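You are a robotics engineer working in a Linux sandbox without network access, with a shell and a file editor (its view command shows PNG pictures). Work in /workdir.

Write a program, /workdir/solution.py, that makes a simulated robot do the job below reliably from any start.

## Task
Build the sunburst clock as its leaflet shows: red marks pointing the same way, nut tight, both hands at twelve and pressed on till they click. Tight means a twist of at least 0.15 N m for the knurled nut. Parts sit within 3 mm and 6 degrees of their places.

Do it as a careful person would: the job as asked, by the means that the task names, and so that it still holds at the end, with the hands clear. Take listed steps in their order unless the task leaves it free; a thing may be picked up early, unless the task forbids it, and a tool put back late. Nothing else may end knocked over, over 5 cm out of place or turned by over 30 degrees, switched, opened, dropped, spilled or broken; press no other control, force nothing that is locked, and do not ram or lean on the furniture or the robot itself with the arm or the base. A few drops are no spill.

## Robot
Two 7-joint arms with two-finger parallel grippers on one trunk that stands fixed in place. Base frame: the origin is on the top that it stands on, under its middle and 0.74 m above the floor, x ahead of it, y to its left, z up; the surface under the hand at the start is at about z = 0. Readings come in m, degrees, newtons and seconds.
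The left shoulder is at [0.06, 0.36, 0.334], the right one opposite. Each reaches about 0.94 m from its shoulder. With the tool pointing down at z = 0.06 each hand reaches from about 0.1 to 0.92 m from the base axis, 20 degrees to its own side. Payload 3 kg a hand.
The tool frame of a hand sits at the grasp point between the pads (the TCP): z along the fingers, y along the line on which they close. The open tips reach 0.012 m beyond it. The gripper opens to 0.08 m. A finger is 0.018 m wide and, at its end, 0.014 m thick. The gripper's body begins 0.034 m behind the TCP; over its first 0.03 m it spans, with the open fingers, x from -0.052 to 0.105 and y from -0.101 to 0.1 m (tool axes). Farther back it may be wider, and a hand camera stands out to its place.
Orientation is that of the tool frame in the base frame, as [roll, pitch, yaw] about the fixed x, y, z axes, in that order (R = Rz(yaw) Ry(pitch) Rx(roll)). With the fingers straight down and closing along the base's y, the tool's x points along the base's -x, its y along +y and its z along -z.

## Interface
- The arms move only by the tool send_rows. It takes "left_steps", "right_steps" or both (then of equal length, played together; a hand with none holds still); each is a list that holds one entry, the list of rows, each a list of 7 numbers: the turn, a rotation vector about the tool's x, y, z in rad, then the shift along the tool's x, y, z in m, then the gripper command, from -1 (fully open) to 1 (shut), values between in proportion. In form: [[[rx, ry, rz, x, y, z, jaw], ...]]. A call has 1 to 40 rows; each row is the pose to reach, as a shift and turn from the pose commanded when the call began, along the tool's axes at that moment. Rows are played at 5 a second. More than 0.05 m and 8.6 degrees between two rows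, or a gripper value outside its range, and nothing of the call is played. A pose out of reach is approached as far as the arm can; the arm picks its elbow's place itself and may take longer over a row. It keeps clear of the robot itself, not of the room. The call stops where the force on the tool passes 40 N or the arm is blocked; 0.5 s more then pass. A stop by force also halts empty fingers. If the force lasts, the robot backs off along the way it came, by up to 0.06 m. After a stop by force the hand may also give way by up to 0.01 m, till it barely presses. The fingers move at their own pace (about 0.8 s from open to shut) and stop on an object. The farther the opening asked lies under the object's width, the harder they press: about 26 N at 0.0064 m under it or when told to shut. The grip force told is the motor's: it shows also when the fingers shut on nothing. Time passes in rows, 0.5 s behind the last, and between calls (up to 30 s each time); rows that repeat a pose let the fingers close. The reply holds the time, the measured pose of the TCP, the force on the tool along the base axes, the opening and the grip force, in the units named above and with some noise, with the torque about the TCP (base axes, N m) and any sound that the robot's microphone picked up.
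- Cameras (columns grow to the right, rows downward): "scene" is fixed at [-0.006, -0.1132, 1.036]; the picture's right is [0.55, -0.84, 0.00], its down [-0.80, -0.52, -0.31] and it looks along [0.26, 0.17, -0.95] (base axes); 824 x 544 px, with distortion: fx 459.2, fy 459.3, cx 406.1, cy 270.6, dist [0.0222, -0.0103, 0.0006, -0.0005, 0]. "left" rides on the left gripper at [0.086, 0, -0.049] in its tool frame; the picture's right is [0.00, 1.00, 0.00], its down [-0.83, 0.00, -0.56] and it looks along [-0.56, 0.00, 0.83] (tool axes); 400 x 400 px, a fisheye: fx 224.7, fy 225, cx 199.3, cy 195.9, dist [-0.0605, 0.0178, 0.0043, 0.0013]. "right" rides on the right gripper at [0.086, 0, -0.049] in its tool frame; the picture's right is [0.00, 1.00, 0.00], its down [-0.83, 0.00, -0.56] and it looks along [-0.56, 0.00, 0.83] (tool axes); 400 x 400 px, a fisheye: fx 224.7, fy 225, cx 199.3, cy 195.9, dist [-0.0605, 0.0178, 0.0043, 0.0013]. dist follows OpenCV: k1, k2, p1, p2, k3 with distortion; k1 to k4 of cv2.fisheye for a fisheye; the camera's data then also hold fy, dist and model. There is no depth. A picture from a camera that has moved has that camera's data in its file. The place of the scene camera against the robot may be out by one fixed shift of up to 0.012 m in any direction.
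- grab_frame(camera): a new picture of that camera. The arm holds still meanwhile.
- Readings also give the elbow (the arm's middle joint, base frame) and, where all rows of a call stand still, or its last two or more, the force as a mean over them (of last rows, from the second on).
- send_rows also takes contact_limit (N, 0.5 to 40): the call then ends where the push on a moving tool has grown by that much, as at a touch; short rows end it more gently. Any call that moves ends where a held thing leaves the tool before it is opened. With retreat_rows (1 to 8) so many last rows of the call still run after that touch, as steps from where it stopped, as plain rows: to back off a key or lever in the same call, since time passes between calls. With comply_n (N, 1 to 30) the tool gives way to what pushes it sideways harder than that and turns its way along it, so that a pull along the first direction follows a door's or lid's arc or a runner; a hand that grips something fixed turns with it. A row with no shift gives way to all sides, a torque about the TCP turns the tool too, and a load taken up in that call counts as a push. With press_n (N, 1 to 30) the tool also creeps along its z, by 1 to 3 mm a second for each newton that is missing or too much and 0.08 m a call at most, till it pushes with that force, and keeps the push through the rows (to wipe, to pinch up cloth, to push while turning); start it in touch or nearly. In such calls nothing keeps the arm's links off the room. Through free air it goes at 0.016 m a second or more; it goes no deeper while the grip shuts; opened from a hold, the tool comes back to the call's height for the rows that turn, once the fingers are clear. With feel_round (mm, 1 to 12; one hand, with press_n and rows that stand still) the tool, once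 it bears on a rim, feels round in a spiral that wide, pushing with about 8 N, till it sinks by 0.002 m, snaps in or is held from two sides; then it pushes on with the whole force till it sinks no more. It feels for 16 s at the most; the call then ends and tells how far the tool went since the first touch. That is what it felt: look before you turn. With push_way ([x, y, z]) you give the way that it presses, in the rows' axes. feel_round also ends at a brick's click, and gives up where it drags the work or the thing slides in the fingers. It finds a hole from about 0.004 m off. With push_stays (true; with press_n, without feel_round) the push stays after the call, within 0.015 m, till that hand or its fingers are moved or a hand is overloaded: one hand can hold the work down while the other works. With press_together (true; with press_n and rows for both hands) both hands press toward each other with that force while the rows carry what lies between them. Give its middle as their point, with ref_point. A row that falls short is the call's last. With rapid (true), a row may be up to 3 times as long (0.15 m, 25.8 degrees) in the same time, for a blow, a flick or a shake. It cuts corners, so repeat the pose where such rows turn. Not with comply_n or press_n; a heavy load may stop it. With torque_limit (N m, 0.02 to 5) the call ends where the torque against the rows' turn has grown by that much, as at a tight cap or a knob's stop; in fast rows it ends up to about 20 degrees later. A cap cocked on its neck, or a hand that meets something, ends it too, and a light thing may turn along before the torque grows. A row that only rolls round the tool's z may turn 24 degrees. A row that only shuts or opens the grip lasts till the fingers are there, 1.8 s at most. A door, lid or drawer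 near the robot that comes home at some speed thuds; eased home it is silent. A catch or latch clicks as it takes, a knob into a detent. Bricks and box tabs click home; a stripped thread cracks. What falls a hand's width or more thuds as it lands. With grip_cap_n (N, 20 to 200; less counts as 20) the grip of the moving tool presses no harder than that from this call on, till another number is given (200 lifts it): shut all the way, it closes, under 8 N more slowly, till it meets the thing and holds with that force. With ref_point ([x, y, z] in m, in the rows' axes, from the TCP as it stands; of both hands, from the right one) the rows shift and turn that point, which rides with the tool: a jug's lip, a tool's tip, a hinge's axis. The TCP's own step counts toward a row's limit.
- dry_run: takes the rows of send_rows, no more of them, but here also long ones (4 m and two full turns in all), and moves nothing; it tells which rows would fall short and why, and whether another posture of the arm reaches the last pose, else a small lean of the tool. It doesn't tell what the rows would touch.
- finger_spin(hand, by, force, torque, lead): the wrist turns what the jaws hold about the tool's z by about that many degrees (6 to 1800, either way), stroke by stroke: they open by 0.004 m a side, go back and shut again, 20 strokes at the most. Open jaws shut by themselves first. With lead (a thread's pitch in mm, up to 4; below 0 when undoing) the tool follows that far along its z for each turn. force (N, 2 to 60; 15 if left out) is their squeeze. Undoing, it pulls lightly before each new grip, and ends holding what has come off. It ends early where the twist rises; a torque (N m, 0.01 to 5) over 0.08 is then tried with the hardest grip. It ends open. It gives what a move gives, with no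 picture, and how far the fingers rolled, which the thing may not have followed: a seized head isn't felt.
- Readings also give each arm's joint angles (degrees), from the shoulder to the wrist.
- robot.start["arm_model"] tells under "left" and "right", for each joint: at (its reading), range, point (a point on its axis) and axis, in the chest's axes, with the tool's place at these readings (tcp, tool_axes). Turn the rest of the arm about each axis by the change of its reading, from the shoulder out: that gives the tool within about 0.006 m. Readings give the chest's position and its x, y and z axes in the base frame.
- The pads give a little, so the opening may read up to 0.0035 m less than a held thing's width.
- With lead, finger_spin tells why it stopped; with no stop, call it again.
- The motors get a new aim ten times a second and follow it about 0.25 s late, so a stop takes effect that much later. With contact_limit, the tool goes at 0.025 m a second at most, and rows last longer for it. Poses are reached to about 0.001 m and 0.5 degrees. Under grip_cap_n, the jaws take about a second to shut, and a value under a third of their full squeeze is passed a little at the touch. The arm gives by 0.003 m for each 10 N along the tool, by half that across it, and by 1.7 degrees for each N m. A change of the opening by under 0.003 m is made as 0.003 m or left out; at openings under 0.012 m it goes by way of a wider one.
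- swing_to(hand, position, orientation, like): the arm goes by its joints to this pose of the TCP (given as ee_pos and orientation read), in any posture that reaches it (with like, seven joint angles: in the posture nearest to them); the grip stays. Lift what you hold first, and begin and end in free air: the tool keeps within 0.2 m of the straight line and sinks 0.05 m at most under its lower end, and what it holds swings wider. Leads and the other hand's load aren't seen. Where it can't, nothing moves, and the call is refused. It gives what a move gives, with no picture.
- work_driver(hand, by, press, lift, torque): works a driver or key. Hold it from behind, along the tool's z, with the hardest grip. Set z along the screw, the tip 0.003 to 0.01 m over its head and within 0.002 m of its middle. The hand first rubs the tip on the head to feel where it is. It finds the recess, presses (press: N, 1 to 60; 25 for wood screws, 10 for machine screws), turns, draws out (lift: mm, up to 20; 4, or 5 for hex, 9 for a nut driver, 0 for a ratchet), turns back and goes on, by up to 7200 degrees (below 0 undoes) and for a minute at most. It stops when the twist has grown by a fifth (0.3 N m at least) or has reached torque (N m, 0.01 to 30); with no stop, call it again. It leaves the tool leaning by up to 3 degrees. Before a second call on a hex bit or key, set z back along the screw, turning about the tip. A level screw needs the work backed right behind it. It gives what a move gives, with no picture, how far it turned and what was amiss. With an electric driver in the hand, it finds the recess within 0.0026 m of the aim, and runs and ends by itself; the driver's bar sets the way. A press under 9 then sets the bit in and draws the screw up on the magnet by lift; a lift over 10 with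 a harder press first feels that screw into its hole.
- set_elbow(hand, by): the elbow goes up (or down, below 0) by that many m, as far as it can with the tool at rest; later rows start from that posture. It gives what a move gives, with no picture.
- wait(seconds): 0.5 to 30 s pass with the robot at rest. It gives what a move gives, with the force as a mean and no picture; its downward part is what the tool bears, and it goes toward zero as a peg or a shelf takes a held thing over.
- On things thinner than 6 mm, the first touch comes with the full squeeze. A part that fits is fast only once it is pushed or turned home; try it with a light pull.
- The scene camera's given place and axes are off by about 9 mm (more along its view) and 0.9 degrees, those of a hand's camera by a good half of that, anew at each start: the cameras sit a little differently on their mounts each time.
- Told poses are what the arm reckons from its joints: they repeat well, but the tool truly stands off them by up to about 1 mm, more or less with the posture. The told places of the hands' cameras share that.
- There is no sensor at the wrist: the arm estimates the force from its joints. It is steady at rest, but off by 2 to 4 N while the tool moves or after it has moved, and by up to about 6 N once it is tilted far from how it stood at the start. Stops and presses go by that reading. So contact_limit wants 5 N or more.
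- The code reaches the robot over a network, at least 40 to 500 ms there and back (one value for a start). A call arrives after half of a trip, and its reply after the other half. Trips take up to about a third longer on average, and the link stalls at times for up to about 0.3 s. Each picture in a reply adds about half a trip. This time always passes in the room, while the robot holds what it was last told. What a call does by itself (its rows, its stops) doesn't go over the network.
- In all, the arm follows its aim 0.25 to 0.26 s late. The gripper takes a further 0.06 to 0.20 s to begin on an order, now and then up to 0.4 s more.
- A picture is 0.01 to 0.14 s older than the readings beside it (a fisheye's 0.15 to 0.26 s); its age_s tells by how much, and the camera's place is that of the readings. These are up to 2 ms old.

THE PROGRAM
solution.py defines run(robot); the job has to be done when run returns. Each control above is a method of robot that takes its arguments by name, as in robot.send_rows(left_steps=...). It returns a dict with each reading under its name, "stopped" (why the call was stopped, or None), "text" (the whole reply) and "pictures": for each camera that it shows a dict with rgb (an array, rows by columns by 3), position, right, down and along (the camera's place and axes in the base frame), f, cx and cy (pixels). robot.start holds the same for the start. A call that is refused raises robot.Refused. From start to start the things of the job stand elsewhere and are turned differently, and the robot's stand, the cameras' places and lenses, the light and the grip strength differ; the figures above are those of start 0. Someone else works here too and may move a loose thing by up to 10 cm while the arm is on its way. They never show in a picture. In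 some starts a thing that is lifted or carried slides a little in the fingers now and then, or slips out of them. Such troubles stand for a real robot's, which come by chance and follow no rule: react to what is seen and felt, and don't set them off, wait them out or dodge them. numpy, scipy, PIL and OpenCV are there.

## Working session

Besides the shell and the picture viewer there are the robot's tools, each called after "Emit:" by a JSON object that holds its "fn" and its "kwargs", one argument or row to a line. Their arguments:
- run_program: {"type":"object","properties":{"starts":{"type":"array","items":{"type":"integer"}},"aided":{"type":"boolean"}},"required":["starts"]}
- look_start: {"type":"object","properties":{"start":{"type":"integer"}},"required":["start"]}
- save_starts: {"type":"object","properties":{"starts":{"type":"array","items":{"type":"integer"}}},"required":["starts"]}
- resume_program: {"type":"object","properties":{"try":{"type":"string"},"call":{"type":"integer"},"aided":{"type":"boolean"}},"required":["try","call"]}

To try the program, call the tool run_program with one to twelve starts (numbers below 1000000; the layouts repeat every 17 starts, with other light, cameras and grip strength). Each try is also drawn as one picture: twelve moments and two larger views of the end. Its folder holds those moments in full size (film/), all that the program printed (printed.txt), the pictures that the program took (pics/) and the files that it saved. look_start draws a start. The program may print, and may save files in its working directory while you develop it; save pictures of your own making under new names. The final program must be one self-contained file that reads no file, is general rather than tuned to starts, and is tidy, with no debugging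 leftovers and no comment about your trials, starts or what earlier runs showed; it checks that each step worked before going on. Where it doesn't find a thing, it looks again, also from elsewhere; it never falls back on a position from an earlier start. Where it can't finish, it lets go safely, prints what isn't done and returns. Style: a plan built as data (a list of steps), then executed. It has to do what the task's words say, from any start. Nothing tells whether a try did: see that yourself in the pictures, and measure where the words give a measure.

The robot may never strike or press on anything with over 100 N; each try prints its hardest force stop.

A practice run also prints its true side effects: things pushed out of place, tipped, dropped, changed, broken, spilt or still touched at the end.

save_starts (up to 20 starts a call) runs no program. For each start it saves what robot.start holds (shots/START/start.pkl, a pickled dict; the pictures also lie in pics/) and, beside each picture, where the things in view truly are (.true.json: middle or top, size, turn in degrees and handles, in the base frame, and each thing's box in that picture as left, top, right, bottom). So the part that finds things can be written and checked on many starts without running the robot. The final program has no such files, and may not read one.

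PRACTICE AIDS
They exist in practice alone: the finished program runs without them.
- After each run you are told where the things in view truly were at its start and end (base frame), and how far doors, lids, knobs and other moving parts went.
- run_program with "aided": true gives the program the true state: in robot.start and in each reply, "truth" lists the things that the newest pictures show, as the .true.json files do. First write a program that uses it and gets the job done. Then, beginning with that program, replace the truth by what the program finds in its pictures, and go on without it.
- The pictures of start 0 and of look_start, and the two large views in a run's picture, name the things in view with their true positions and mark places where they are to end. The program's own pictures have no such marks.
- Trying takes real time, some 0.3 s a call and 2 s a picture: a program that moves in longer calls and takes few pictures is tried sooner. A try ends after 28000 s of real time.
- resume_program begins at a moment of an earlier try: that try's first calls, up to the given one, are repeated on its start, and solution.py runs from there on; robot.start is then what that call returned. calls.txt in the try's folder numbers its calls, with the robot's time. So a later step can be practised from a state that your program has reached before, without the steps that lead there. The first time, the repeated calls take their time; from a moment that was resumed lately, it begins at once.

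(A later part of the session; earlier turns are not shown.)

```bash
cd /workdir; cat src/a_geom.py src/b_shapes.py
```

```text
"""Builds the sunburst clock: rays, dial, nut and hands, in the order of its leaflet.

Every part is found by matching its known outline against the pictures of the hand
cameras, which are first calibrated on the clock back. Lengths are in m, angles in degrees.
"""
from collections import namedtuple
from itertools import product

import cv2
import numpy as np
from numpy.linalg import inv, norm
from scipy.spatial.transform import Rotation

MM = 0.001
SIDES = ("right", "left")


class Setback(Exception):
    """A step did not work out as planned; it may be tried again."""


# ---------------------------------------------------------------- poses

def pose(position=(0, 0, 0), axes=np.eye(3)):
    result = np.eye(4)
    result[:3, :3], result[:3, 3] = axes, position
    return result


def turn(axis, degrees):
    return pose(axes=Rotation.from_euler(axis, degrees, degrees=True).as_matrix())


def shift(x=0.0, y=0.0, z=0.0):
    return pose((x, y, z))


def twist(vector):
    """The pose of a shift (first three numbers) and a rotation vector (last three, rad)."""
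    return pose(vector[:3], Rotation.from_rotvec(vector[3:]).as_matrix())


def untwist(frame):
    return np.r_[frame[:3, 3], Rotation.from_matrix(frame[:3, :3]).as_rotvec()]


def carry(frame, points):
    return np.asarray(points) @ frame[:3, :3].T + frame[:3, 3]


def heading(frame):
    return np.degrees(np.arctan2(frame[1, 0], frame[0, 0]))


def lean(frame):
    return np.degrees(np.arccos(np.clip(frame[2, 2], -1, 1)))


def angle_of(frame):
    return np.degrees(norm(untwist(frame)[3:]))


def wrap(degrees):
    return (degrees + 180) % 360 - 180


def level(frame, z):
    """The same place and heading, lying flat at height z."""
    return shift(frame[0, 3], frame[1, 3], z) @ turn("z", heading(frame))


def downward(yaw=0.0, tilt=0.0):
    """Fingers down with the camera looking toward yaw; a positive tilt raises the camera."""
    return turn("z", yaw) @ turn("y", 180 + tilt)


# ---------------------------------------------------------------- the parts' shapes

# Weights on log(red, green, blue) that are higher inside an outline than outside it.
TONES = {"gold": (0.5, 0.45, -0.8), "red": (1.0, -1.0, 0.0), "teal": (-0.9, 0.7, 0.2),
         "brown": (1.6, -3.25, 1.6), "grey": (-1.0, -0.2, 0.9), "dark": (-0.4, -0.3, -0.1),
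         "black": (-0.55, -0.2, 0.35), "paper": (-0.9, 0.0, 1.4)}
ALWAYS, NEAR, FAR = 0, 1, -1
CELL = 0.5 * MM

# Short pieces of outline, three points each, with the inside on their left.
Edges = namedtuple("Edges", "points tangents bulge facing tone")


def circle(radius, x=0.0, y=0.0):
    angles = np.linspace(0, 2 * np.pi, 181)
    return np.c_[x + radius * np.cos(angles), y + radius * np.sin(angles)]


def mirrored(*half):
    """A closed outline from its left half, given from the front to the rear."""
    left = np.array(half, float)
    return np.vstack([left, left[::-1] * [1, -1], left[:1]])


def spun(outline, degrees):
    return np.asarray(outline, float) @ turn("z", degrees)[:2, :2].T


class Shape:
    """A part's outlines and heights, drawn in mm. Its x axis is the way that it points."""

    def __init__(self, name, pitch, reach, symmetry=1):
        self.name, self.pitch, self.symmetry = name, pitch, symmetry
        self.reach = reach * MM
        self.edges = None
        self.tops = np.zeros((int(2 * self.reach / CELL) + 1,) * 2, np.float32)
        self.corners = np.zeros((0, 3))

    def line(self, path, z, tone, facing=ALWAYS, bulge=0.0):
        path = np.c_[np.asarray(path, float), np.broadcast_to(z, len(path))]
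        lengths = np.r_[0, norm(np.diff(path, axis=0), axis=1).cumsum()]
        count = max(round(lengths[-1] / self.pitch), 10 if np.allclose(path[0], path[-1]) else 2)
        marks = (np.arange(3 * count) + 0.5) / (3 * count) * lengths[-1]

        def along(where):
            return np.stack([np.interp(where, lengths, axis) for axis in path.T], 1).reshape(count, 3, 3)

        tangents = along(marks + lengths[-1] / count / 6) - along(marks - lengths[-1] / count / 6)
        tangents /= norm(tangents, axis=2, keepdims=True)
        keep = (tangents[:, 0] * tangents[:, 2]).sum(1) > 0.85
        new = Edges(along(marks)[keep] * MM, tangents[keep],
                    *(np.full(keep.sum(), value) for value in (bulge * MM, facing, tone)))
        self.edges = new if self.edges is None else Edges(*map(np.concatenate, zip(self.edges, new)))

    def fill(self, outline, top):
        cells = (np.asarray(outline) * MM + self.reach) / CELL
        cv2.fillPoly(self.tops, [np.round(cells * 16).astype(np.int32)], top * MM, shift=4)
        self.corners = np.vstack([self.corners, np.c_[outline, np.zeros(len(outline))][::1 + len(outline) // 12] * MM])

    def prism(self, outline, bottom, top, tone):
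        self.line(outline, top, tone, FAR)
        self.line(outline, bottom, tone, NEAR)
        self.fill(outline, top)

    def top_at(self, points):
        cells = np.round((points[..., :2] + self.reach) / CELL).astype(int).clip(0, len(self.tops) - 1)
        return self.tops[cells[..., 1], cells[..., 0]]

    def hides(self, points, eye):
        """Which of these points, given in the part's frame, lie behind it when seen from the eye."""
        sight = (eye - points) / np.maximum(eye[2] - points[:, 2:], 1e-3)
        low = np.maximum(-points[:, 2:], 0) + 0.6 * MM
        rises = low + np.linspace(0, 1, 24) ** 1.5 * np.maximum(self.tops.max() - points[:, 2:] - low, 0)
        probes = points[:, None] + sight[:, None] * rises[..., None]
        return (probes[..., 2] < self.top_at(probes)).any(1)


def back_shape():
    shape = Shape("clock back", 5, 146)
    shape.line(circle(58.2), 18, "grey", FAR)
    for outline in (circle(100.4), circle(90.8)[::-1]):
        shape.line(outline, 18, "gold", FAR)
        shape.line(outline, 14.5, "gold", NEAR)
    for way in (1, -1):
        shape.line([(140, 1.8 * way), (100, 31.3 * way)][::way], 17.5, "red")
    shape.fill(mirrored((142, 0), (100, 31)), 18)
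    for angle in range(30, 360, 60):
        shape.line(spun(circle(0.01, 132.8), angle), 13.5, "gold", bulge=6.8)
        shape.fill(spun(circle(6.8, 132.8), angle), 10)
        for span, way in product(((62, 87), (103, 122)), (1, -1)):
            shape.line(spun([(x, 0) for x in span[::way]], angle), 13.5, "gold", bulge=1.75)
    for radius, top in ((58, 18), (7, 28), (4, 38), (2.5, 48), (1.5, 56)):
        shape.fill(circle(radius), top)
    return shape


def ray_shape(name, tip, tone):
    """Its origin is at its widest place."""
    shape = Shape(name, 4, 76)
    shape.prism(mirrored((tip, 4.5), (0, 13.4), (-60, 7.5)), 0, 8, tone)
    for x in (-48, 7):
        shape.line(circle(2.6, x), 8, "dark")
    return shape


def dial_shape():
    shape = Shape("dial", 4, 60)
    shape.line(circle(55), 10.6, "gold", FAR, bulge=2)
    shape.line(circle(57), 0, "gold", NEAR)
    shape.line(circle(53)[::-1], 3, "gold", NEAR)
    shape.line(mirrored((49.5, 0), (34, 8.3)), 3, "red")
    for angle, way in product(range(30, 360, 30), (1, -1)):
        shape.line(spun([(40, -way), (49, -way)][::way], angle), 3, "dark")
    shape.fill(circle(57), 13)
    shape.fill(circle(53), 3)
    return shape


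def nut_shape():
    shape = Shape("nut", 3, 16, symmetry=360)
    shape.prism(circle(12.85), 0, 7.8, "gold")
    shape.line(circle(4.1), 8.4, "dark")
    return shape


def hand_shape(name, tip, waist, root, hole):
    shape = Shape(name, 2, 53)
    blade = mirrored((tip, 0), waist, (6, root))
    for side in (blade[:3], blade[3:6]):
        shape.line(side, 0.5, "black")
    shape.fill(blade, 1)
    shape.prism(circle(5.85)[12:-12], 0, 8.3, "black")
    shape.line(circle(hole), 9, "dark")
    return shape


def leaflet_shape():
    """Its origin is the middle of its foot, and it leans along x."""
    shape = Shape("leaflet", 12, 215)
    shape.line([(0, 210), (0, -210)], 0, "paper")
    run = 1 / np.tan(np.radians(LEAFLET_SLOPE))
    for way in (1, -1):
        heights = np.array([4.0, 100])[::way]
        shape.line([(z * run, -210 * way) for z in heights], heights, "paper")
    return shape


LEAFLET_WIDTH, LEAFLET_HEIGHT, LEAFLET_SLOPE = 0.42, 0.265, 62.0
BACK, DIAL, NUT, LEAFLET = back_shape(), dial_shape(), nut_shape(), leaflet_shape()
BROWN_RAY = ray_shape("long brown ray", 72, "brown")
TEAL_RAY = ray_shape("short teal ray", 44, "teal")
HOUR_HAND = hand_shape("hour hand", 34.8, (21, 5.0), 2.4, 2.5)
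MINUTE_HAND = hand_shape("minute hand", 50.5, (31, 3.45), 2.2, 1.55)


class Thing:
    """A part and where it is."""

    def __init__(self, shape, where, quality=1.0):
        self.shape, self.pose, self.quality = shape, where, quality
```

```bash
cd /workdir; cat src/c_view.py
```

```text
# ---------------------------------------------------------------- pictures

CAMERA = pose((0.086, 0, -0.049), np.array([[0, -0.8267, -0.5626], [1, 0, 0], [0, -0.5626, 0.8267]]))
PICTURE_RADIUS = 226


class Mount:
    """How a hand camera truly sits, against the place that is told for it."""

    def __init__(self):
        self.error = np.eye(4)
        self.calibrated = False


def camera_at(place, yaw, tilt):
    """The tool pose that puts the camera at this place."""
    return shift(*place) @ downward(yaw, tilt) @ shift(*-CAMERA[:3, 3])


def camera_on(target, distance, yaw, tilt):
    """The tool pose that has the target in the middle of the picture."""
    return camera_at(target - distance * (downward(yaw, tilt) @ CAMERA)[:3, 2], yaw, tilt)


def unit(vectors):
    return vectors / np.maximum(norm(vectors, axis=-1, keepdims=True), 1e-12)


def log_colour(colours):
    return np.log(np.maximum(colours, 0) + 10)


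def gripper_boxes(gap):
    """Lowest and highest corners, in the tool's frame, of the boxes that cover the gripper."""
    boxes = [[(-0.05, -0.11, -0.2), (0.031, 0.11, -0.033)]]
    for way, (wide, thick, low, high) in product((1, -1), ((0.01, 0.016, -0.02, 0.0125), (0.012, 0.03, -0.04, -0.01))):
        boxes.append(np.sort([(-wide, way * (gap / 2 + 0.001), low), (wide, way * (gap / 2 + thick), high)], 0))
    return np.array(boxes)


class View:
    """One picture of a hand camera."""

    def __init__(self, picture, mount, gap, held=None):
        self.mount, self.gap, self.held = mount, gap, held
        axes = np.stack([picture["right"], picture["down"], picture["along"]], 1)
        self.told = pose(picture["position"], Rotation.from_matrix(axes).as_matrix())
        self.tool = self.told @ inv(CAMERA)
        self.image = cv2.GaussianBlur(np.asarray(picture["rgb"], np.float32), (0, 0), 0.6)
        self.centre = np.array([picture["cx"], picture["cy"]])
        self.focal = np.array([picture["f"], picture["fy"]])
        self.lens = [*picture["dist"][3::-1], 1.0]

    @property
    def camera(self):
        return self.told @ self.mount.error

    def pixels(self, points, camera=None):
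        local = carry(inv(self.camera if camera is None else camera), points)
        angle = np.arctan2(norm(local[..., :2], axis=-1), local[..., 2])
        return self.centre + self.focal * unit(local[..., :2]) * (angle * np.polyval(self.lens, angle ** 2))[..., None]

    def colours(self, pixels):
        """The colours at a two-dimensional array of pixels."""
        return cv2.remap(self.image, pixels.astype(np.float32), None, cv2.INTER_CUBIC)

    def shows(self, points):
        """Which points lie within the picture and not behind the gripper."""
        pixels = self.pixels(points)
        seen = ((pixels > 4) & (pixels < np.array(self.image.shape[1::-1]) - 5)).all(-1)
        seen &= norm(pixels - self.centre, axis=-1) < PICTURE_RADIUS
        eye = carry(inv(self.tool), self.camera[:3, 3])
        sight = carry(inv(self.tool), points) - eye + 1e-9
        doubt = 0.0 if self.mount.calibrated else 0.006
        for low, high in gripper_boxes(self.gap):
            a, b = (low - doubt - eye) / sight, (high + doubt - eye) / sight
            seen &= np.minimum(a, b).max(-1).clip(0) > np.maximum(a, b).min(-1).clip(None, 1)
        return seen


# ---------------------------------------------------------------- fitting an outline

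PROFILE_STEP = 0.25
WEAKEST_EDGE = 0.07

# Pieces of the outline, their points in the part's frame, where each was seen, and its normal there.
Matches = namedtuple("Matches", "pieces points pixels normals found")


def match_edges(view, shape, where, reach, covers):
    """Looks for each visible piece of the outline within reach pixels of where it should be."""
    edges, eye = shape.edges, carry(inv(where), view.camera[:3, 3])
    outward = unit(np.cross(edges.tangents, eye - edges.points))
    points = edges.points + outward * edges.bulge[:, None, None]
    wall = np.cross(edges.tangents[:, 1], (0, 0, 1))
    keep = edges.facing * (wall * (eye - points[:, 1])).sum(1) >= 0
    keep &= ~shape.hides(points[:, 1] + wall * 0.8 * MM, eye)
    for side in (-1, 1):
        probes = carry(where, points[:, 1 + side] + outward[:, 1] * (side + 0.5) * 0.6 * MM)
        keep &= view.shows(probes)
        for cover in covers:
            keep &= ~cover.shape.hides(carry(inv(cover.pose), probes), carry(inv(cover.pose), view.camera[:3, 3]))
    points, count = points[keep], keep.sum()
    if not count:
        return Matches(np.zeros(0, int), np.zeros((0, 3)), np.zeros((0, 2)), np.zeros((0, 2)), np.zeros(0, bool))

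    pixels = view.pixels(carry(where, points))
    along = unit(view.pixels(carry(where, points + 1e-5 * edges.tangents[keep])) - pixels)
    normals = np.stack([-along[..., 1], along[..., 0]], -1)
    offsets = np.arange(-reach - 2.5, reach + 2.6, PROFILE_STEP)
    profiles = view.colours((pixels[:, :, None] + normals[:, :, None] * offsets[:, None]).reshape(3 * count, -1, 2))
    profiles = profiles.reshape(count, 3, -1, 3).mean(1)

    rows, logs = np.arange(count), log_colour(profiles)
    tones = np.array([TONES[tone] for tone in edges.tone[keep]])
    steps = np.einsum("nkc,nc->nk", logs[:, 5:-15] - logs[:, 15:-5], tones)
    best = (steps * np.exp(-0.4 * (offsets[10:-10] / reach) ** 2)).argmax(1)
    near = profiles[rows[:, None], best[:, None] + np.arange(21)]
    slopes = np.einsum("nkc,nc->nk", near[:, :-6] - near[:, 6:], near[:, 5] - near[:, 15])
    peak = slopes[:, 1:-1].argmax(1) + 1
    a, b, c = (slopes[rows, peak + k] for k in (-1, 0, 1))
    offset = offsets[best + peak + 3] + PROFILE_STEP * np.clip((a - c) / np.minimum(a - 2 * b + c, -1e-6) / 2, -1, 1)
    found = (steps[rows, best] > WEAKEST_EDGE) & (b >= a) & (b >= c)
    return Matches(np.flatnonzero(keep), points[:, 1], pixels[:, 1] + normals[:, 1] * offset[:, None], normals[:, 1], found)


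def misfit(view, matches, where, camera=None):
    """How many pixels each edge that was found lies off the outline."""
    off = view.pixels(carry(where, matches.points), camera) - matches.pixels
    return (off * matches.normals).sum(1)[matches.found]


def settle(residuals, spread, start, scale):
    """Robust least squares for numbers that are expected within spread of zero."""
    x = np.array(start, float)
    for _ in range(4):
        off = residuals(x)
        rates = np.stack([residuals(x + 1e-6 * step) - off for step in np.eye(len(x))], 1) / 1e-6
        weighted = rates.T / (scale ** 2 + off ** 2) / 2
        x -= np.linalg.solve(weighted @ rates + np.diag(spread ** -2.0), weighted @ off + x / spread ** 2)
    return x


def leeway(across, up, tilt, spin):
    """How far a pose may be off: across and up in mm, tilt and spin in degrees."""
    return np.r_[np.array([across, across, up]) * MM, np.radians([tilt, tilt, spin])]


def fit(shape, views, guess, spread, reach=4.0, covers=lambda view, where: (), carrier=lambda view: np.eye(4)):
    """The part near a guessed pose; its quality is the share of its visible outline that was found."""
    x = np.zeros(6)
    for span in [r for r in (12.0, 8.0, 6.0, 4.0, 3.0, 2.0, 1.5, 1.5) if r <= reach]:
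        places = [carrier(view) @ guess for view in views]
        matches = [match_edges(view, shape, place @ twist(x), span, covers(view, place @ twist(x)))
                   for view, place in zip(views, places)]

        def residuals(change):
            moved = twist(change)
            return np.concatenate([misfit(v, m, p @ moved) for v, m, p in zip(views, matches, places)])

        x = settle(residuals, spread, x, span / 4)
    visible = sum(len(m.found) for m in matches)
    quality = (abs(residuals(x)) < 0.8).sum() / max(visible, len(shape.edges.bulge) / 6)
    thing = Thing(shape, guess @ twist(x), quality)
    thing.matches = matches
    return thing


def calibrate(views, backs):
    """The mount's error and the back's pose that explain all views, and how many pixels the worst is off."""
    mount = views[0].mount
    first, x = level(backs[0].pose, 0.0), np.zeros(12)
    matches = [back.matches[0] for back in backs]

    def misfits(change):
        where = first @ twist(change[6:])
        return [misfit(view, m, where, view.told @ mount.error @ twist(change[:6])) for view, m in zip(views, matches)]

    for scale in (8.0, 2.0, 0.5, 0.4):
        x = settle(lambda change: np.concatenate(misfits(change)),
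                   np.r_[leeway(8, 8, 1, 1), leeway(20, 1, 0.3, 3)], x, scale)
    return mount.error @ twist(x[:6]), first @ twist(x[6:]), max(np.median(abs(off)) for off in misfits(x))


# ---------------------------------------------------------------- searching the table

DIRECTIONS = 16
ROSE = np.array([(np.cos(a), np.sin(a)) for a in np.arange(DIRECTIONS) * 2 * np.pi / DIRECTIONS], np.float32)


def edge_evidence(view, grid, z, tone, facing):
    """For each direction and each place at height z: how much it looks like such an edge, and if it is seen."""
    points = np.dstack([grid, np.full(grid.shape[:2], z)])
    pixels = view.pixels(points)
    shade = cv2.GaussianBlur(log_colour(view.colours(pixels)) @ np.float32(TONES[tone]), (0, 0), 0.8)
    slope = -np.dstack(np.gradient(shade))
    stretch = 1 / np.maximum(norm(np.gradient(pixels, axis=0), axis=2), 0.3).clip(None, 1)
    size = norm(slope, axis=2) + 1e-6
    strength = np.clip(size * stretch / 0.04 - 0.4, 0, 1)
    agreement = np.clip((slope @ ROSE.T) / size[..., None] * 5 - 3.8, 0, 1) * strength[..., None]
    agreement = cv2.blur(cv2.dilate(agreement.astype(np.float32), np.ones((3, 3))), (3, 3))
    seen = view.shows(points)[..., None] & (facing * ((view.camera[:2, 3] - grid) @ ROSE.T) >= 0)
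    return np.moveaxis([(agreement - 0.35) * seen, seen], -1, 1).astype(np.float32)


def search(shape, views, centre, extent, z, cell, count, headings=None, vacant=lambda places: True):
    """The likeliest poses of a part that lies flat at height z, within extent of the centre."""
    edges = shape.edges
    pick = np.linspace(0, len(edges.bulge) - 1, min(len(edges.bulge), 160)).astype(int)
    outward = unit(np.cross(edges.tangents[pick, 1], (0, 0, 1)))
    points = edges.points[pick, 1] + outward * edges.bulge[pick, None]
    layers = list(zip(np.round(points[:, 2] / (2 * cell)) * 2 * cell + z, edges.tone[pick], edges.facing[pick]))
    radius = norm(points[:, :2], axis=1).max()
    border, size = int(radius / cell) + 2, (np.broadcast_to(extent, 2) / cell).astype(int)
    grid = np.dstack(np.meshgrid(*(c + np.arange(-n - border, n + border + 1) * cell
                                   for c, n in zip(centre, size)), indexing="ij"))
    evidence = {}
    for layer in set(layers):
        votes, voters = sum(edge_evidence(view, grid, *layer) for view in views)
        evidence[layer] = votes / np.maximum(voters, 1) ** 0.75
    best, best_heading = np.full(2 * size + 1, -np.inf), np.zeros(2 * size + 1)
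    for angle in np.arange(*(headings or (0, 360 / shape.symmetry)), np.degrees(2 * cell / radius)):
        cells = np.round(spun(points[:, :2], angle) / cell).astype(int) + border
        ways = (spun(outward[:, :2], angle) @ ROSE.T).argmax(1)
        score = np.zeros(best.shape, np.float32)
        for layer, (i, j), way in zip(layers, cells, ways):
            score += evidence[layer][way, i:i + best.shape[0], j:j + best.shape[1]]
        best_heading[score > best] = angle
        best = np.maximum(best, score)
    grid = grid[border:-border, border:-border]
    peaks = np.argwhere((best > 0) & (best == cv2.dilate(best, np.ones((9, 9)))) & vacant(grid))
    peaks = peaks[np.argsort(-best[tuple(peaks.T)])][:count]
    return [shift(*grid[i, j], z) @ turn("z", best_heading[i, j]) for i, j in peaks]
```

```bash
cd /workdir; cat src/d_kin.py src/e_arm.py
```

```text
# ---------------------------------------------------------------- the arms' build

# Modified DH rows (a, d, alpha) of the right arm; the left arm is its mirror image.
LINKS = [(0, 0.333, 0), (0, 0, -90), (0, 0.316, 90), (0.0825, 0, 90),
         (-0.0825, 0.384, -90), (0, 0, 90), (0.088, 0, 90)]
LINK_STARTS = [shift(a) @ turn("x", alpha) @ shift(z=d) for a, d, alpha in LINKS]
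JOINT_SIGN = np.array([1, 1, 1, -1, 1, -1, 1])
JOINT_ZERO = np.array([0, 0, 0, 0, 0, 180, 45])
JOINT_RANGE = np.array([[-164, 164], [-99, 99], [-164, 164], [6, 174],
                        [-164, 164], [-33, 179], [-209, 119]])
FLANGE = shift(z=0.2072) @ turn("z", 135)
MIRROR = {"right": np.eye(4), "left": np.diag([1.0, -1, 1, 1])}
ROOT = {side: MIRROR[side] @ shift(0.06, -0.36, 0.001) for side in SIDES}
TIP = 0.012
TOOL = 8

# Balls that cover an arm: link (8 is the tool), centre in that link's frame, radius.
BALLS = np.array([
    (0, 0, 0, .035, .072), (0, 0, 0, .1, .062), (0, -.075, 0, .04, .072),
    (1, 0, 0, -.17, .056), (1, 0, 0, -.12, .056), (1, 0, -.04, -.06, .056),
    (1, 0, -.03, 0, .058), (1, 0, -.075, 0, .056),
    (2, 0, 0, .03, .058), (2, 0, 0, .075, .056), (2, 0, -.06, .04, .056),
    (2, 0, -.12, 0, .056), (2, 0, -.17, 0, .056),
    (3, 0, 0, -.1, .057), (3, .04, .03, -.04, .055), (3, .08, .06, 0, .054),
    (4, 0, 0, .06, .054), (4, -.04, .03, .03, .054), (4, -.08, .095, 0, .057),
    (5, 0, 0, -.22, .057), (5, 0, .045, -.18, .045), (5, 0, .075, -.13, .035),
    (5, 0, .085, -.07, .035), (5, 0, .08, 0, .05), (5, 0, .03, 0, .05),
    (6, 0, 0, .009, .05), (6, .045, 0, 0, .047), (6, .088, .04, 0, .045), (6, .088, 0, 0, .045),
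    (7, 0, 0, .07, .045), (7, .04, .04, .085, .03),
    *[(TOOL, 0, y, z, .029) for y in (-.074, -.037, 0, .037, .074) for z in (-.063, -.085)],
    (TOOL, -.028, 0, -.07, .024), (TOOL, .055, 0, -.085, .02), (TOOL, .089, 0, -.055, .021)])
BALL_LINK = BALLS[:, 0].astype(int)
SELF_PAIRS = np.array([(a, b) for a, b in product(range(len(BALLS)), repeat=2)
                       if (BALL_LINK[a] <= 2 and BALL_LINK[b] >= 5)
                       or (BALL_LINK[a] == 5 and BALL_LINK[b] == TOOL)]).T
# The trunk between the arms: its pole, its bracket and its foot.
TRUNK = np.array([*[(0.013 - 0.235 * z, 0, z, 0.022) for z in np.arange(0.14, 1.0, 0.025)],
                  *[(x, 0, 0.12, 0.032) for x in (-0.09, -0.05, -0.01, 0.035)],
                  (-0.01, 0, 0.025, 0.058), (-0.01, 0, 0.065, 0.058)])


def link(joint, degrees):
    angle = np.radians(JOINT_SIGN[joint] * np.asarray(degrees, float) + JOINT_ZERO[joint])
    spin = np.zeros(angle.shape + (4, 4))
    spin[..., 0, 0] = spin[..., 1, 1] = np.cos(angle)
    spin[..., 1, 0], spin[..., 0, 1] = np.sin(angle), -np.sin(angle)
    spin[..., 2, 2] = spin[..., 3, 3] = 1
    return LINK_STARTS[joint] @ spin


def link_frames(side, postures):
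    """The frames of the base, the seven links and the tool, for each posture."""
    postures = np.asarray(postures, float)
    frames = [np.broadcast_to(ROOT[side], postures.shape[:-1] + (4, 4))]
    for joint in range(7):
        frames.append(frames[-1] @ link(joint, postures[..., joint]))
    frames.append(frames[-1] @ FLANGE @ MIRROR[side])
    return np.stack(frames, -3)


def tool_of(side, postures):
    return link_frames(side, postures)[..., TOOL, :, :]


def ball_centres(frames, balls=BALLS):
    owners = frames[..., balls[:, 0].astype(int), :3, :]
    return np.einsum("...ij,...j->...i", owners[..., :3], balls[:, 1:4]) + owners[..., 3]


def range_left(postures):
    return np.minimum(postures - JOINT_RANGE[:, 0], JOINT_RANGE[:, 1] - postures)


def postures_for(side, tool):
    """The postures that put the tool at this pose, sampled along the last joint."""
    q7 = np.arange(*JOINT_RANGE[6], 2.0)
    wrist = inv(ROOT[side]) @ tool @ MIRROR[side] @ inv(FLANGE) @ inv(link(6, q7))
    reach = np.array([0, 0, LINKS[0][1]]) - wrist[:, :3, 3]
    upper, offset, fore = LINKS[2][1], LINKS[3][0], LINKS[4][1]
    a, b = np.hypot(upper, offset), np.hypot(fore, offset)
    bend = (a * a + b * b - (reach ** 2).sum(1)) / (2 * a * b)
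    q4 = 180 - np.degrees(np.arccos(np.clip(bend, -1, 1))
                          - np.arctan2(offset, upper) - np.arctan2(offset, fore))
    in_forearm = inv(link(3, q4) @ link(4, 0 * q7))[:, :3] @ [0, 0, -upper, 1]
    in_wrist = np.einsum("nij,ni->nj", wrist[:, :3, :3], reach)
    cone = in_forearm[:, 2] / np.hypot(in_wrist[:, 0], in_wrist[:, 1])
    found = []
    for wrist_way, shoulder_way in product((1, -1), repeat=2):
        q6 = np.arctan2(in_wrist[:, 0], in_wrist[:, 1]) + wrist_way * np.arccos(np.clip(cone, -1, 1))
        q6 = 90 + wrap(90 - np.degrees(q6))
        turned = np.einsum("nij,nj->ni", link(5, q6)[:, :3, :3], in_wrist)
        q5 = wrap(np.degrees(np.arctan2(in_forearm[:, 1], in_forearm[:, 0])
                             - np.arctan2(turned[:, 1], turned[:, 0])))
        axes = shoulder_way * (wrist @ inv(link(3, q4) @ link(4, q5) @ link(5, q6)))
        q1 = np.degrees(np.arctan2(axes[:, 1, 2], axes[:, 0, 2]))
        q2 = shoulder_way * np.degrees(np.arccos(np.clip(shoulder_way * axes[:, 2, 2], -1, 1)))
        q3 = np.degrees(np.arctan2(axes[:, 2, 1], -axes[:, 2, 0]))
        found.append(np.stack([q1, q2, q3, q4, q5, q6, q7], 1)[(abs(bend) < 1) & (abs(cone) < 1)])
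    found = np.vstack(found)
    return found[range_left(found).min(1) > 0] if len(found) else found


def follow(side, postures, tool):
    """The postures after moving the tool to a pose nearby with the least joint motion."""
    handed = JOINT_SIGN * MIRROR[side][1, 1]
    for _ in range(3):
        frames = link_frames(side, postures)
        now = frames[:, TOOL]
        axes = frames[:, 1:8, :3, 2] * handed[:, None]
        levers = now[:, None, :3, 3] - frames[:, 1:8, :3, 3]
        rates = np.concatenate([np.cross(axes, levers), axes], 2)
        error = np.c_[tool[:3, 3] - now[:, :3, 3],
                      Rotation.from_matrix(tool[:3, :3] @ now[:, :3, :3].transpose(0, 2, 1)).as_rotvec()]
        weights = np.linalg.solve(rates.transpose(0, 2, 1) @ rates + 1e-6 * np.eye(6), error[..., None])
        postures = postures + np.degrees(rates @ weights)[..., 0]
    return postures


def between(start, goal, step, swivel=8.0):
    """Poses on the straight way from start (left out) to goal."""
    spin = untwist(inv(start) @ goal)[3:]
    way = goal[:3, 3] - start[:3, 3]
    count = int(np.ceil(max(norm(way) / step, np.degrees(norm(spin)) / swivel, 1)))
    return [pose(start[:3, 3] + way * k / count,
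                 start[:3, :3] @ Rotation.from_rotvec(spin * k / count).as_matrix())
            for k in range(1, count + 1)]


# ---------------------------------------------------------------- keeping clear

MARGIN = 0.006
TRAVEL_HEIGHT = 0.062
WALL_BEHIND_LEAFLET = 0.21
CLUTTER_HEIGHT = 0.085


class Room:
    """What the arms have to keep clear of: each other, the trunk, the leaflet, the table's load."""

    def __init__(self):
        self.postures = {}
        self.leaflet = None
        self.clock = None
        self.clutter = None

    def clearance(self, side, postures, load=np.zeros((0, 5)), floor=0.0):
        """The smallest gap in each posture; the load's balls have to stay above the floor."""
        balls = np.vstack([BALLS, load])
        centres, radii = ball_centres(link_frames(side, postures), balls), balls[:, 4]
        a, b = SELF_PAIRS
        own = norm(centres[:, a] - centres[:, b], axis=2) - radii[a] - radii[b]
        moving = balls[:, 0] >= 2
        is_load = (np.arange(len(balls)) >= len(BALLS))[moving]
        centres, radii, links = centres[:, moving], radii[moving], balls[moving, 0]

        other = SIDES[1 - SIDES.index(side)]
        fixed = np.vstack([TRUNK, np.c_[ball_centres(link_frames(other, self.postures[other])), BALLS[:, 4]]])
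        squares = (centres ** 2).sum(2)[..., None] - 2 * centres @ fixed[:, :3].T + (fixed[:, :3] ** 2).sum(1)
        gaps = [(np.sqrt(np.maximum(squares, 0)) - fixed[:, 3]).min(2)]

        z = centres[..., 2]
        gaps.append(z - np.where(is_load, floor - MARGIN, np.where(links <= 4, 0.2, max(floor - MARGIN, 0.02))))
        if self.leaflet is None:
            gaps.append(np.maximum(z - LEAFLET_HEIGHT, 0.38 - centres[..., 0]))
        else:
            x, y, _ = np.moveaxis(carry(inv(self.leaflet), centres), -1, 0)
            slope = np.radians(LEAFLET_SLOPE)
            ahead = np.maximum(z * np.cos(slope) - x * np.sin(slope), z - LEAFLET_HEIGHT)
            gaps.append(np.maximum(ahead, abs(y) - LEAFLET_WIDTH / 2) - 0.006)
            gaps.append(WALL_BEHIND_LEAFLET - x)
        if self.clutter is not None:
            gaps.append(np.maximum(z - CLUTTER_HEIGHT, -carry(inv(self.clutter), centres)[..., 0]))
        if self.clock is not None:
            off_axis = norm(centres[..., :2] - self.clock[:2, 3], axis=2)
            for radius, height in ((0.06, 0.036), (0.004, 0.053)):
                gaps.append(np.where(is_load, 1.0, np.maximum(off_axis - radius, z - height)))
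        return np.minimum((np.min(gaps, 0) - radii).min(1), own.min(1))

    def best_posture(self, side, tools, near, load=np.zeros((0, 5))):
        """Cost and posture at the last of these poses, from which rows lead back through the others."""
        postures = postures_for(side, tools[0])
        cost = np.zeros(len(postures))
        stops = [tools[0]] + [p for a, b in zip(tools, tools[1:]) for p in between(a, b, 0.035, 15.0)]
        for tool in stops:
            if len(postures):
                postures = follow(side, postures, tool)
                keep = range_left(postures).min(1) > 2
                postures, cost = postures[keep], cost[keep]
            if not len(postures):
                return np.inf, None
            gap = self.clearance(side, postures, load)
            elbow = link_frames(side, postures)[:, 4, 2, 3]
            strain = (2 * np.exp(-range_left(postures) / 7).sum(1) + 3 * np.exp(-gap / 0.015)
                      + 30 * np.maximum(0.62 - elbow, 0) ** 2 + (postures[:, 4] / 120) ** 2)
            postures, cost = postures[gap > MARGIN], np.maximum(cost, strain)[gap > MARGIN]
        if not len(postures):
            return np.inf, None
        cost = cost + ((postures[:, [0, 2]] - [20, 10]) ** 2).sum(1) / 110 ** 2 + norm(postures - near, axis=1) / 500
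        return cost.min(), postures[cost.argmin()]

    def passable(self, side, route, load):
        """Whether the joints can go straight from posture to posture, at a safe height."""
        steps = np.vstack([np.linspace(a, b, 2 + int(abs(b - a).max() / 3)) for a, b in zip(route, route[1:])])
        gaps = self.clearance(side, steps, load, TRAVEL_HEIGHT)
        from_start, from_goal = (abs(steps - steps[end]).max(1) for end in (0, -1))
        needed = np.minimum(np.minimum(gaps[0] + from_start * 4e-4, gaps[-1] + from_goal * 4e-4) - 0.002, 0.018)
        return bool((gaps > needed).all() and tool_of(side, steps)[:, 2, 2].max() < -0.45)

    def route(self, side, goal, load, chance):
        """Postures that lead to the goal, or None."""
        start = self.postures[side]

        def raised(posture, by):
            tool = tool_of(side, posture)
            for stop in between(tool, shift(z=by) @ tool, 0.04):
                posture = follow(side, posture[None], stop)[0]
            return np.clip(posture, *(JOINT_RANGE + [3, -3]).T)

        def detours():
            yield []
            middle = (start + goal) / 2
            for by in (0.04, 0.1, 0.18):
                yield [raised(middle, by)]
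                yield [raised(start, by), raised(goal, by)]
            for spread in np.linspace(8, 40, 150):
                aside = chance.normal(0, spread, 7) * [1, 0.4, 1, 0.6, 0.6, 0.6, 1.5]
                ends = np.clip([start + aside, middle + aside, goal + aside], *(JOINT_RANGE + [8, -8]).T)
                yield [ends[1]]
                yield [ends[0], ends[2]]

        for stops in detours():
            if self.passable(side, [start, *stops, goal], load):
                return [*stops, goal]
        return None


# ---------------------------------------------------------------- one arm

OPEN = 0.08
PARKED = np.array([[-50.0, -25, 0, 130, 0, 75, -45], [-90.0, -15, 0, 125, 0, 70, -45]])


class Arm:
    """One arm with its gripper and camera. Its poses are kept in the frame of that camera's data."""

    def __init__(self, robot, side, room):
        self.robot, self.side, self.room = robot, side, room
        self.mount = Mount()
        self.chance = np.random.default_rng(0)
        self.offsets = []
        self.jaw = OPEN
        self.held = None
        self.read(robot.start)

    def read(self, reply):
        name = self.side + "_"
        self.reply = reply
        self.reading = np.array(reply[name + "ee_pos"])
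        self.tool = pose(self.reading + (np.mean(self.offsets[-8:], 0) if self.offsets else 0),
                         Rotation.from_euler("xyz", reply[name + "orientation"], degrees=True).as_matrix())
        self.gap = reply[name + "finger_gap"]
        self.force = np.array(reply[name + "force"])
        self.room.postures[self.side] = np.array(reply[name + "joint angles"])
        return reply

    @property
    def posture(self):
        return self.room.postures[self.side]

    def load(self):
        """Balls round the fingers and what they hold."""
        balls = [(TOOL, 0, way * (self.gap / 2 + 0.008), z, r)
                 for way in (1, -1) for z, r in ((0.002, 0.011), (-0.02, 0.016))]
        if self.held is not None:
            balls += [(TOOL, *point, 0.004) for point in carry(self.held.pose, self.held.shape.corners)]
        return np.array(balls)

    def look(self):
        self.rows([np.eye(4)])
        picture = self.robot.grab_frame(camera=self.side)["pictures"][self.side]
        view = View(picture, self.mount, self.gap, self.held)
        self.offsets.append(view.tool[:3, 3] - self.reading)
        self.tool = view.tool
        return view

    def rows(self, steps, **options):
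        """Plays steps that are given in the tool's frame."""
        jaw = float(np.clip(1 - 2 * self.jaw / OPEN, -1, 1))
        rows = [[*map(float, untwist(step)[[3, 4, 5, 0, 1, 2]]), jaw] for step in steps]
        try:
            return self.read(self.robot.send_rows(**{self.side + "_steps": [rows]}, **options))
        except self.robot.Refused as refusal:
            raise Setback(f"the {self.side} arm refused a move ({refusal})")

    def glide(self, goal, step=0.025, **options):
        """Moves the tool straight toward the goal and returns why it stopped, or None."""
        while True:
            stops = between(self.tool, goal, step)
            stopped = self.rows([inv(self.tool) @ stop for stop in stops[:40]], **options)["stopped"]
            if stopped or len(stops) <= 40:
                return stopped

    def move(self, goal, step=0.025):
        """A straight move through free air."""
        stopped = self.glide(goal, step)
        if stopped or norm(self.tool[:3, 3] - goal[:3, 3]) > 0.004:
            raise Setback(f"the {self.side} arm did not get there ({stopped or 'out of reach'})")

    def rise(self, by, step=0.025):
        return self.glide(shift(z=by) @ self.tool, step)

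    def set_jaw(self, gap, **options):
        self.jaw = gap
        self.rows([np.eye(4)] * 3, **options)

    def swing(self, goal):
        """Takes the arm by its joints to a posture, on a way that keeps clear of everything."""
        route = self.room.route(self.side, goal, self.load(), self.chance)
        if route is None:
            raise Setback(f"the {self.side} arm found no free way")
        for start, end in zip([self.posture, *route], route):
            for posture in np.linspace(start, end, 2 + int((abs(end - start) / [50, 40, 50, 40, 90, 50, 170]).max()))[1:]:
                tool = tool_of(self.side, posture)
                try:
                    reply = self.read(self.robot.swing_to(
                        hand=self.side, position=tool[:3, 3].tolist(), like=posture.tolist(),
                        orientation=Rotation.from_matrix(tool[:3, :3]).as_euler("xyz", degrees=True).tolist()))
                except self.robot.Refused as refusal:
                    raise Setback(f"the {self.side} arm refused a swing ({refusal})")
                if reply["stopped"]:
                    raise Setback(f"the {self.side} arm was stopped ({reply['stopped']})")

    def swing_to(self, tool):
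        _, posture = self.room.best_posture(self.side, [tool], self.posture, self.load())
        if posture is None:
            raise Setback(f"the {self.side} arm cannot stand there")
        self.swing(posture)

    def park(self, posture=PARKED[0]):
        if abs(self.posture - posture)[:6].max() > 12:
            self.swing(np.r_[posture[:6], np.clip(self.posture[6], -140, 50)])
```

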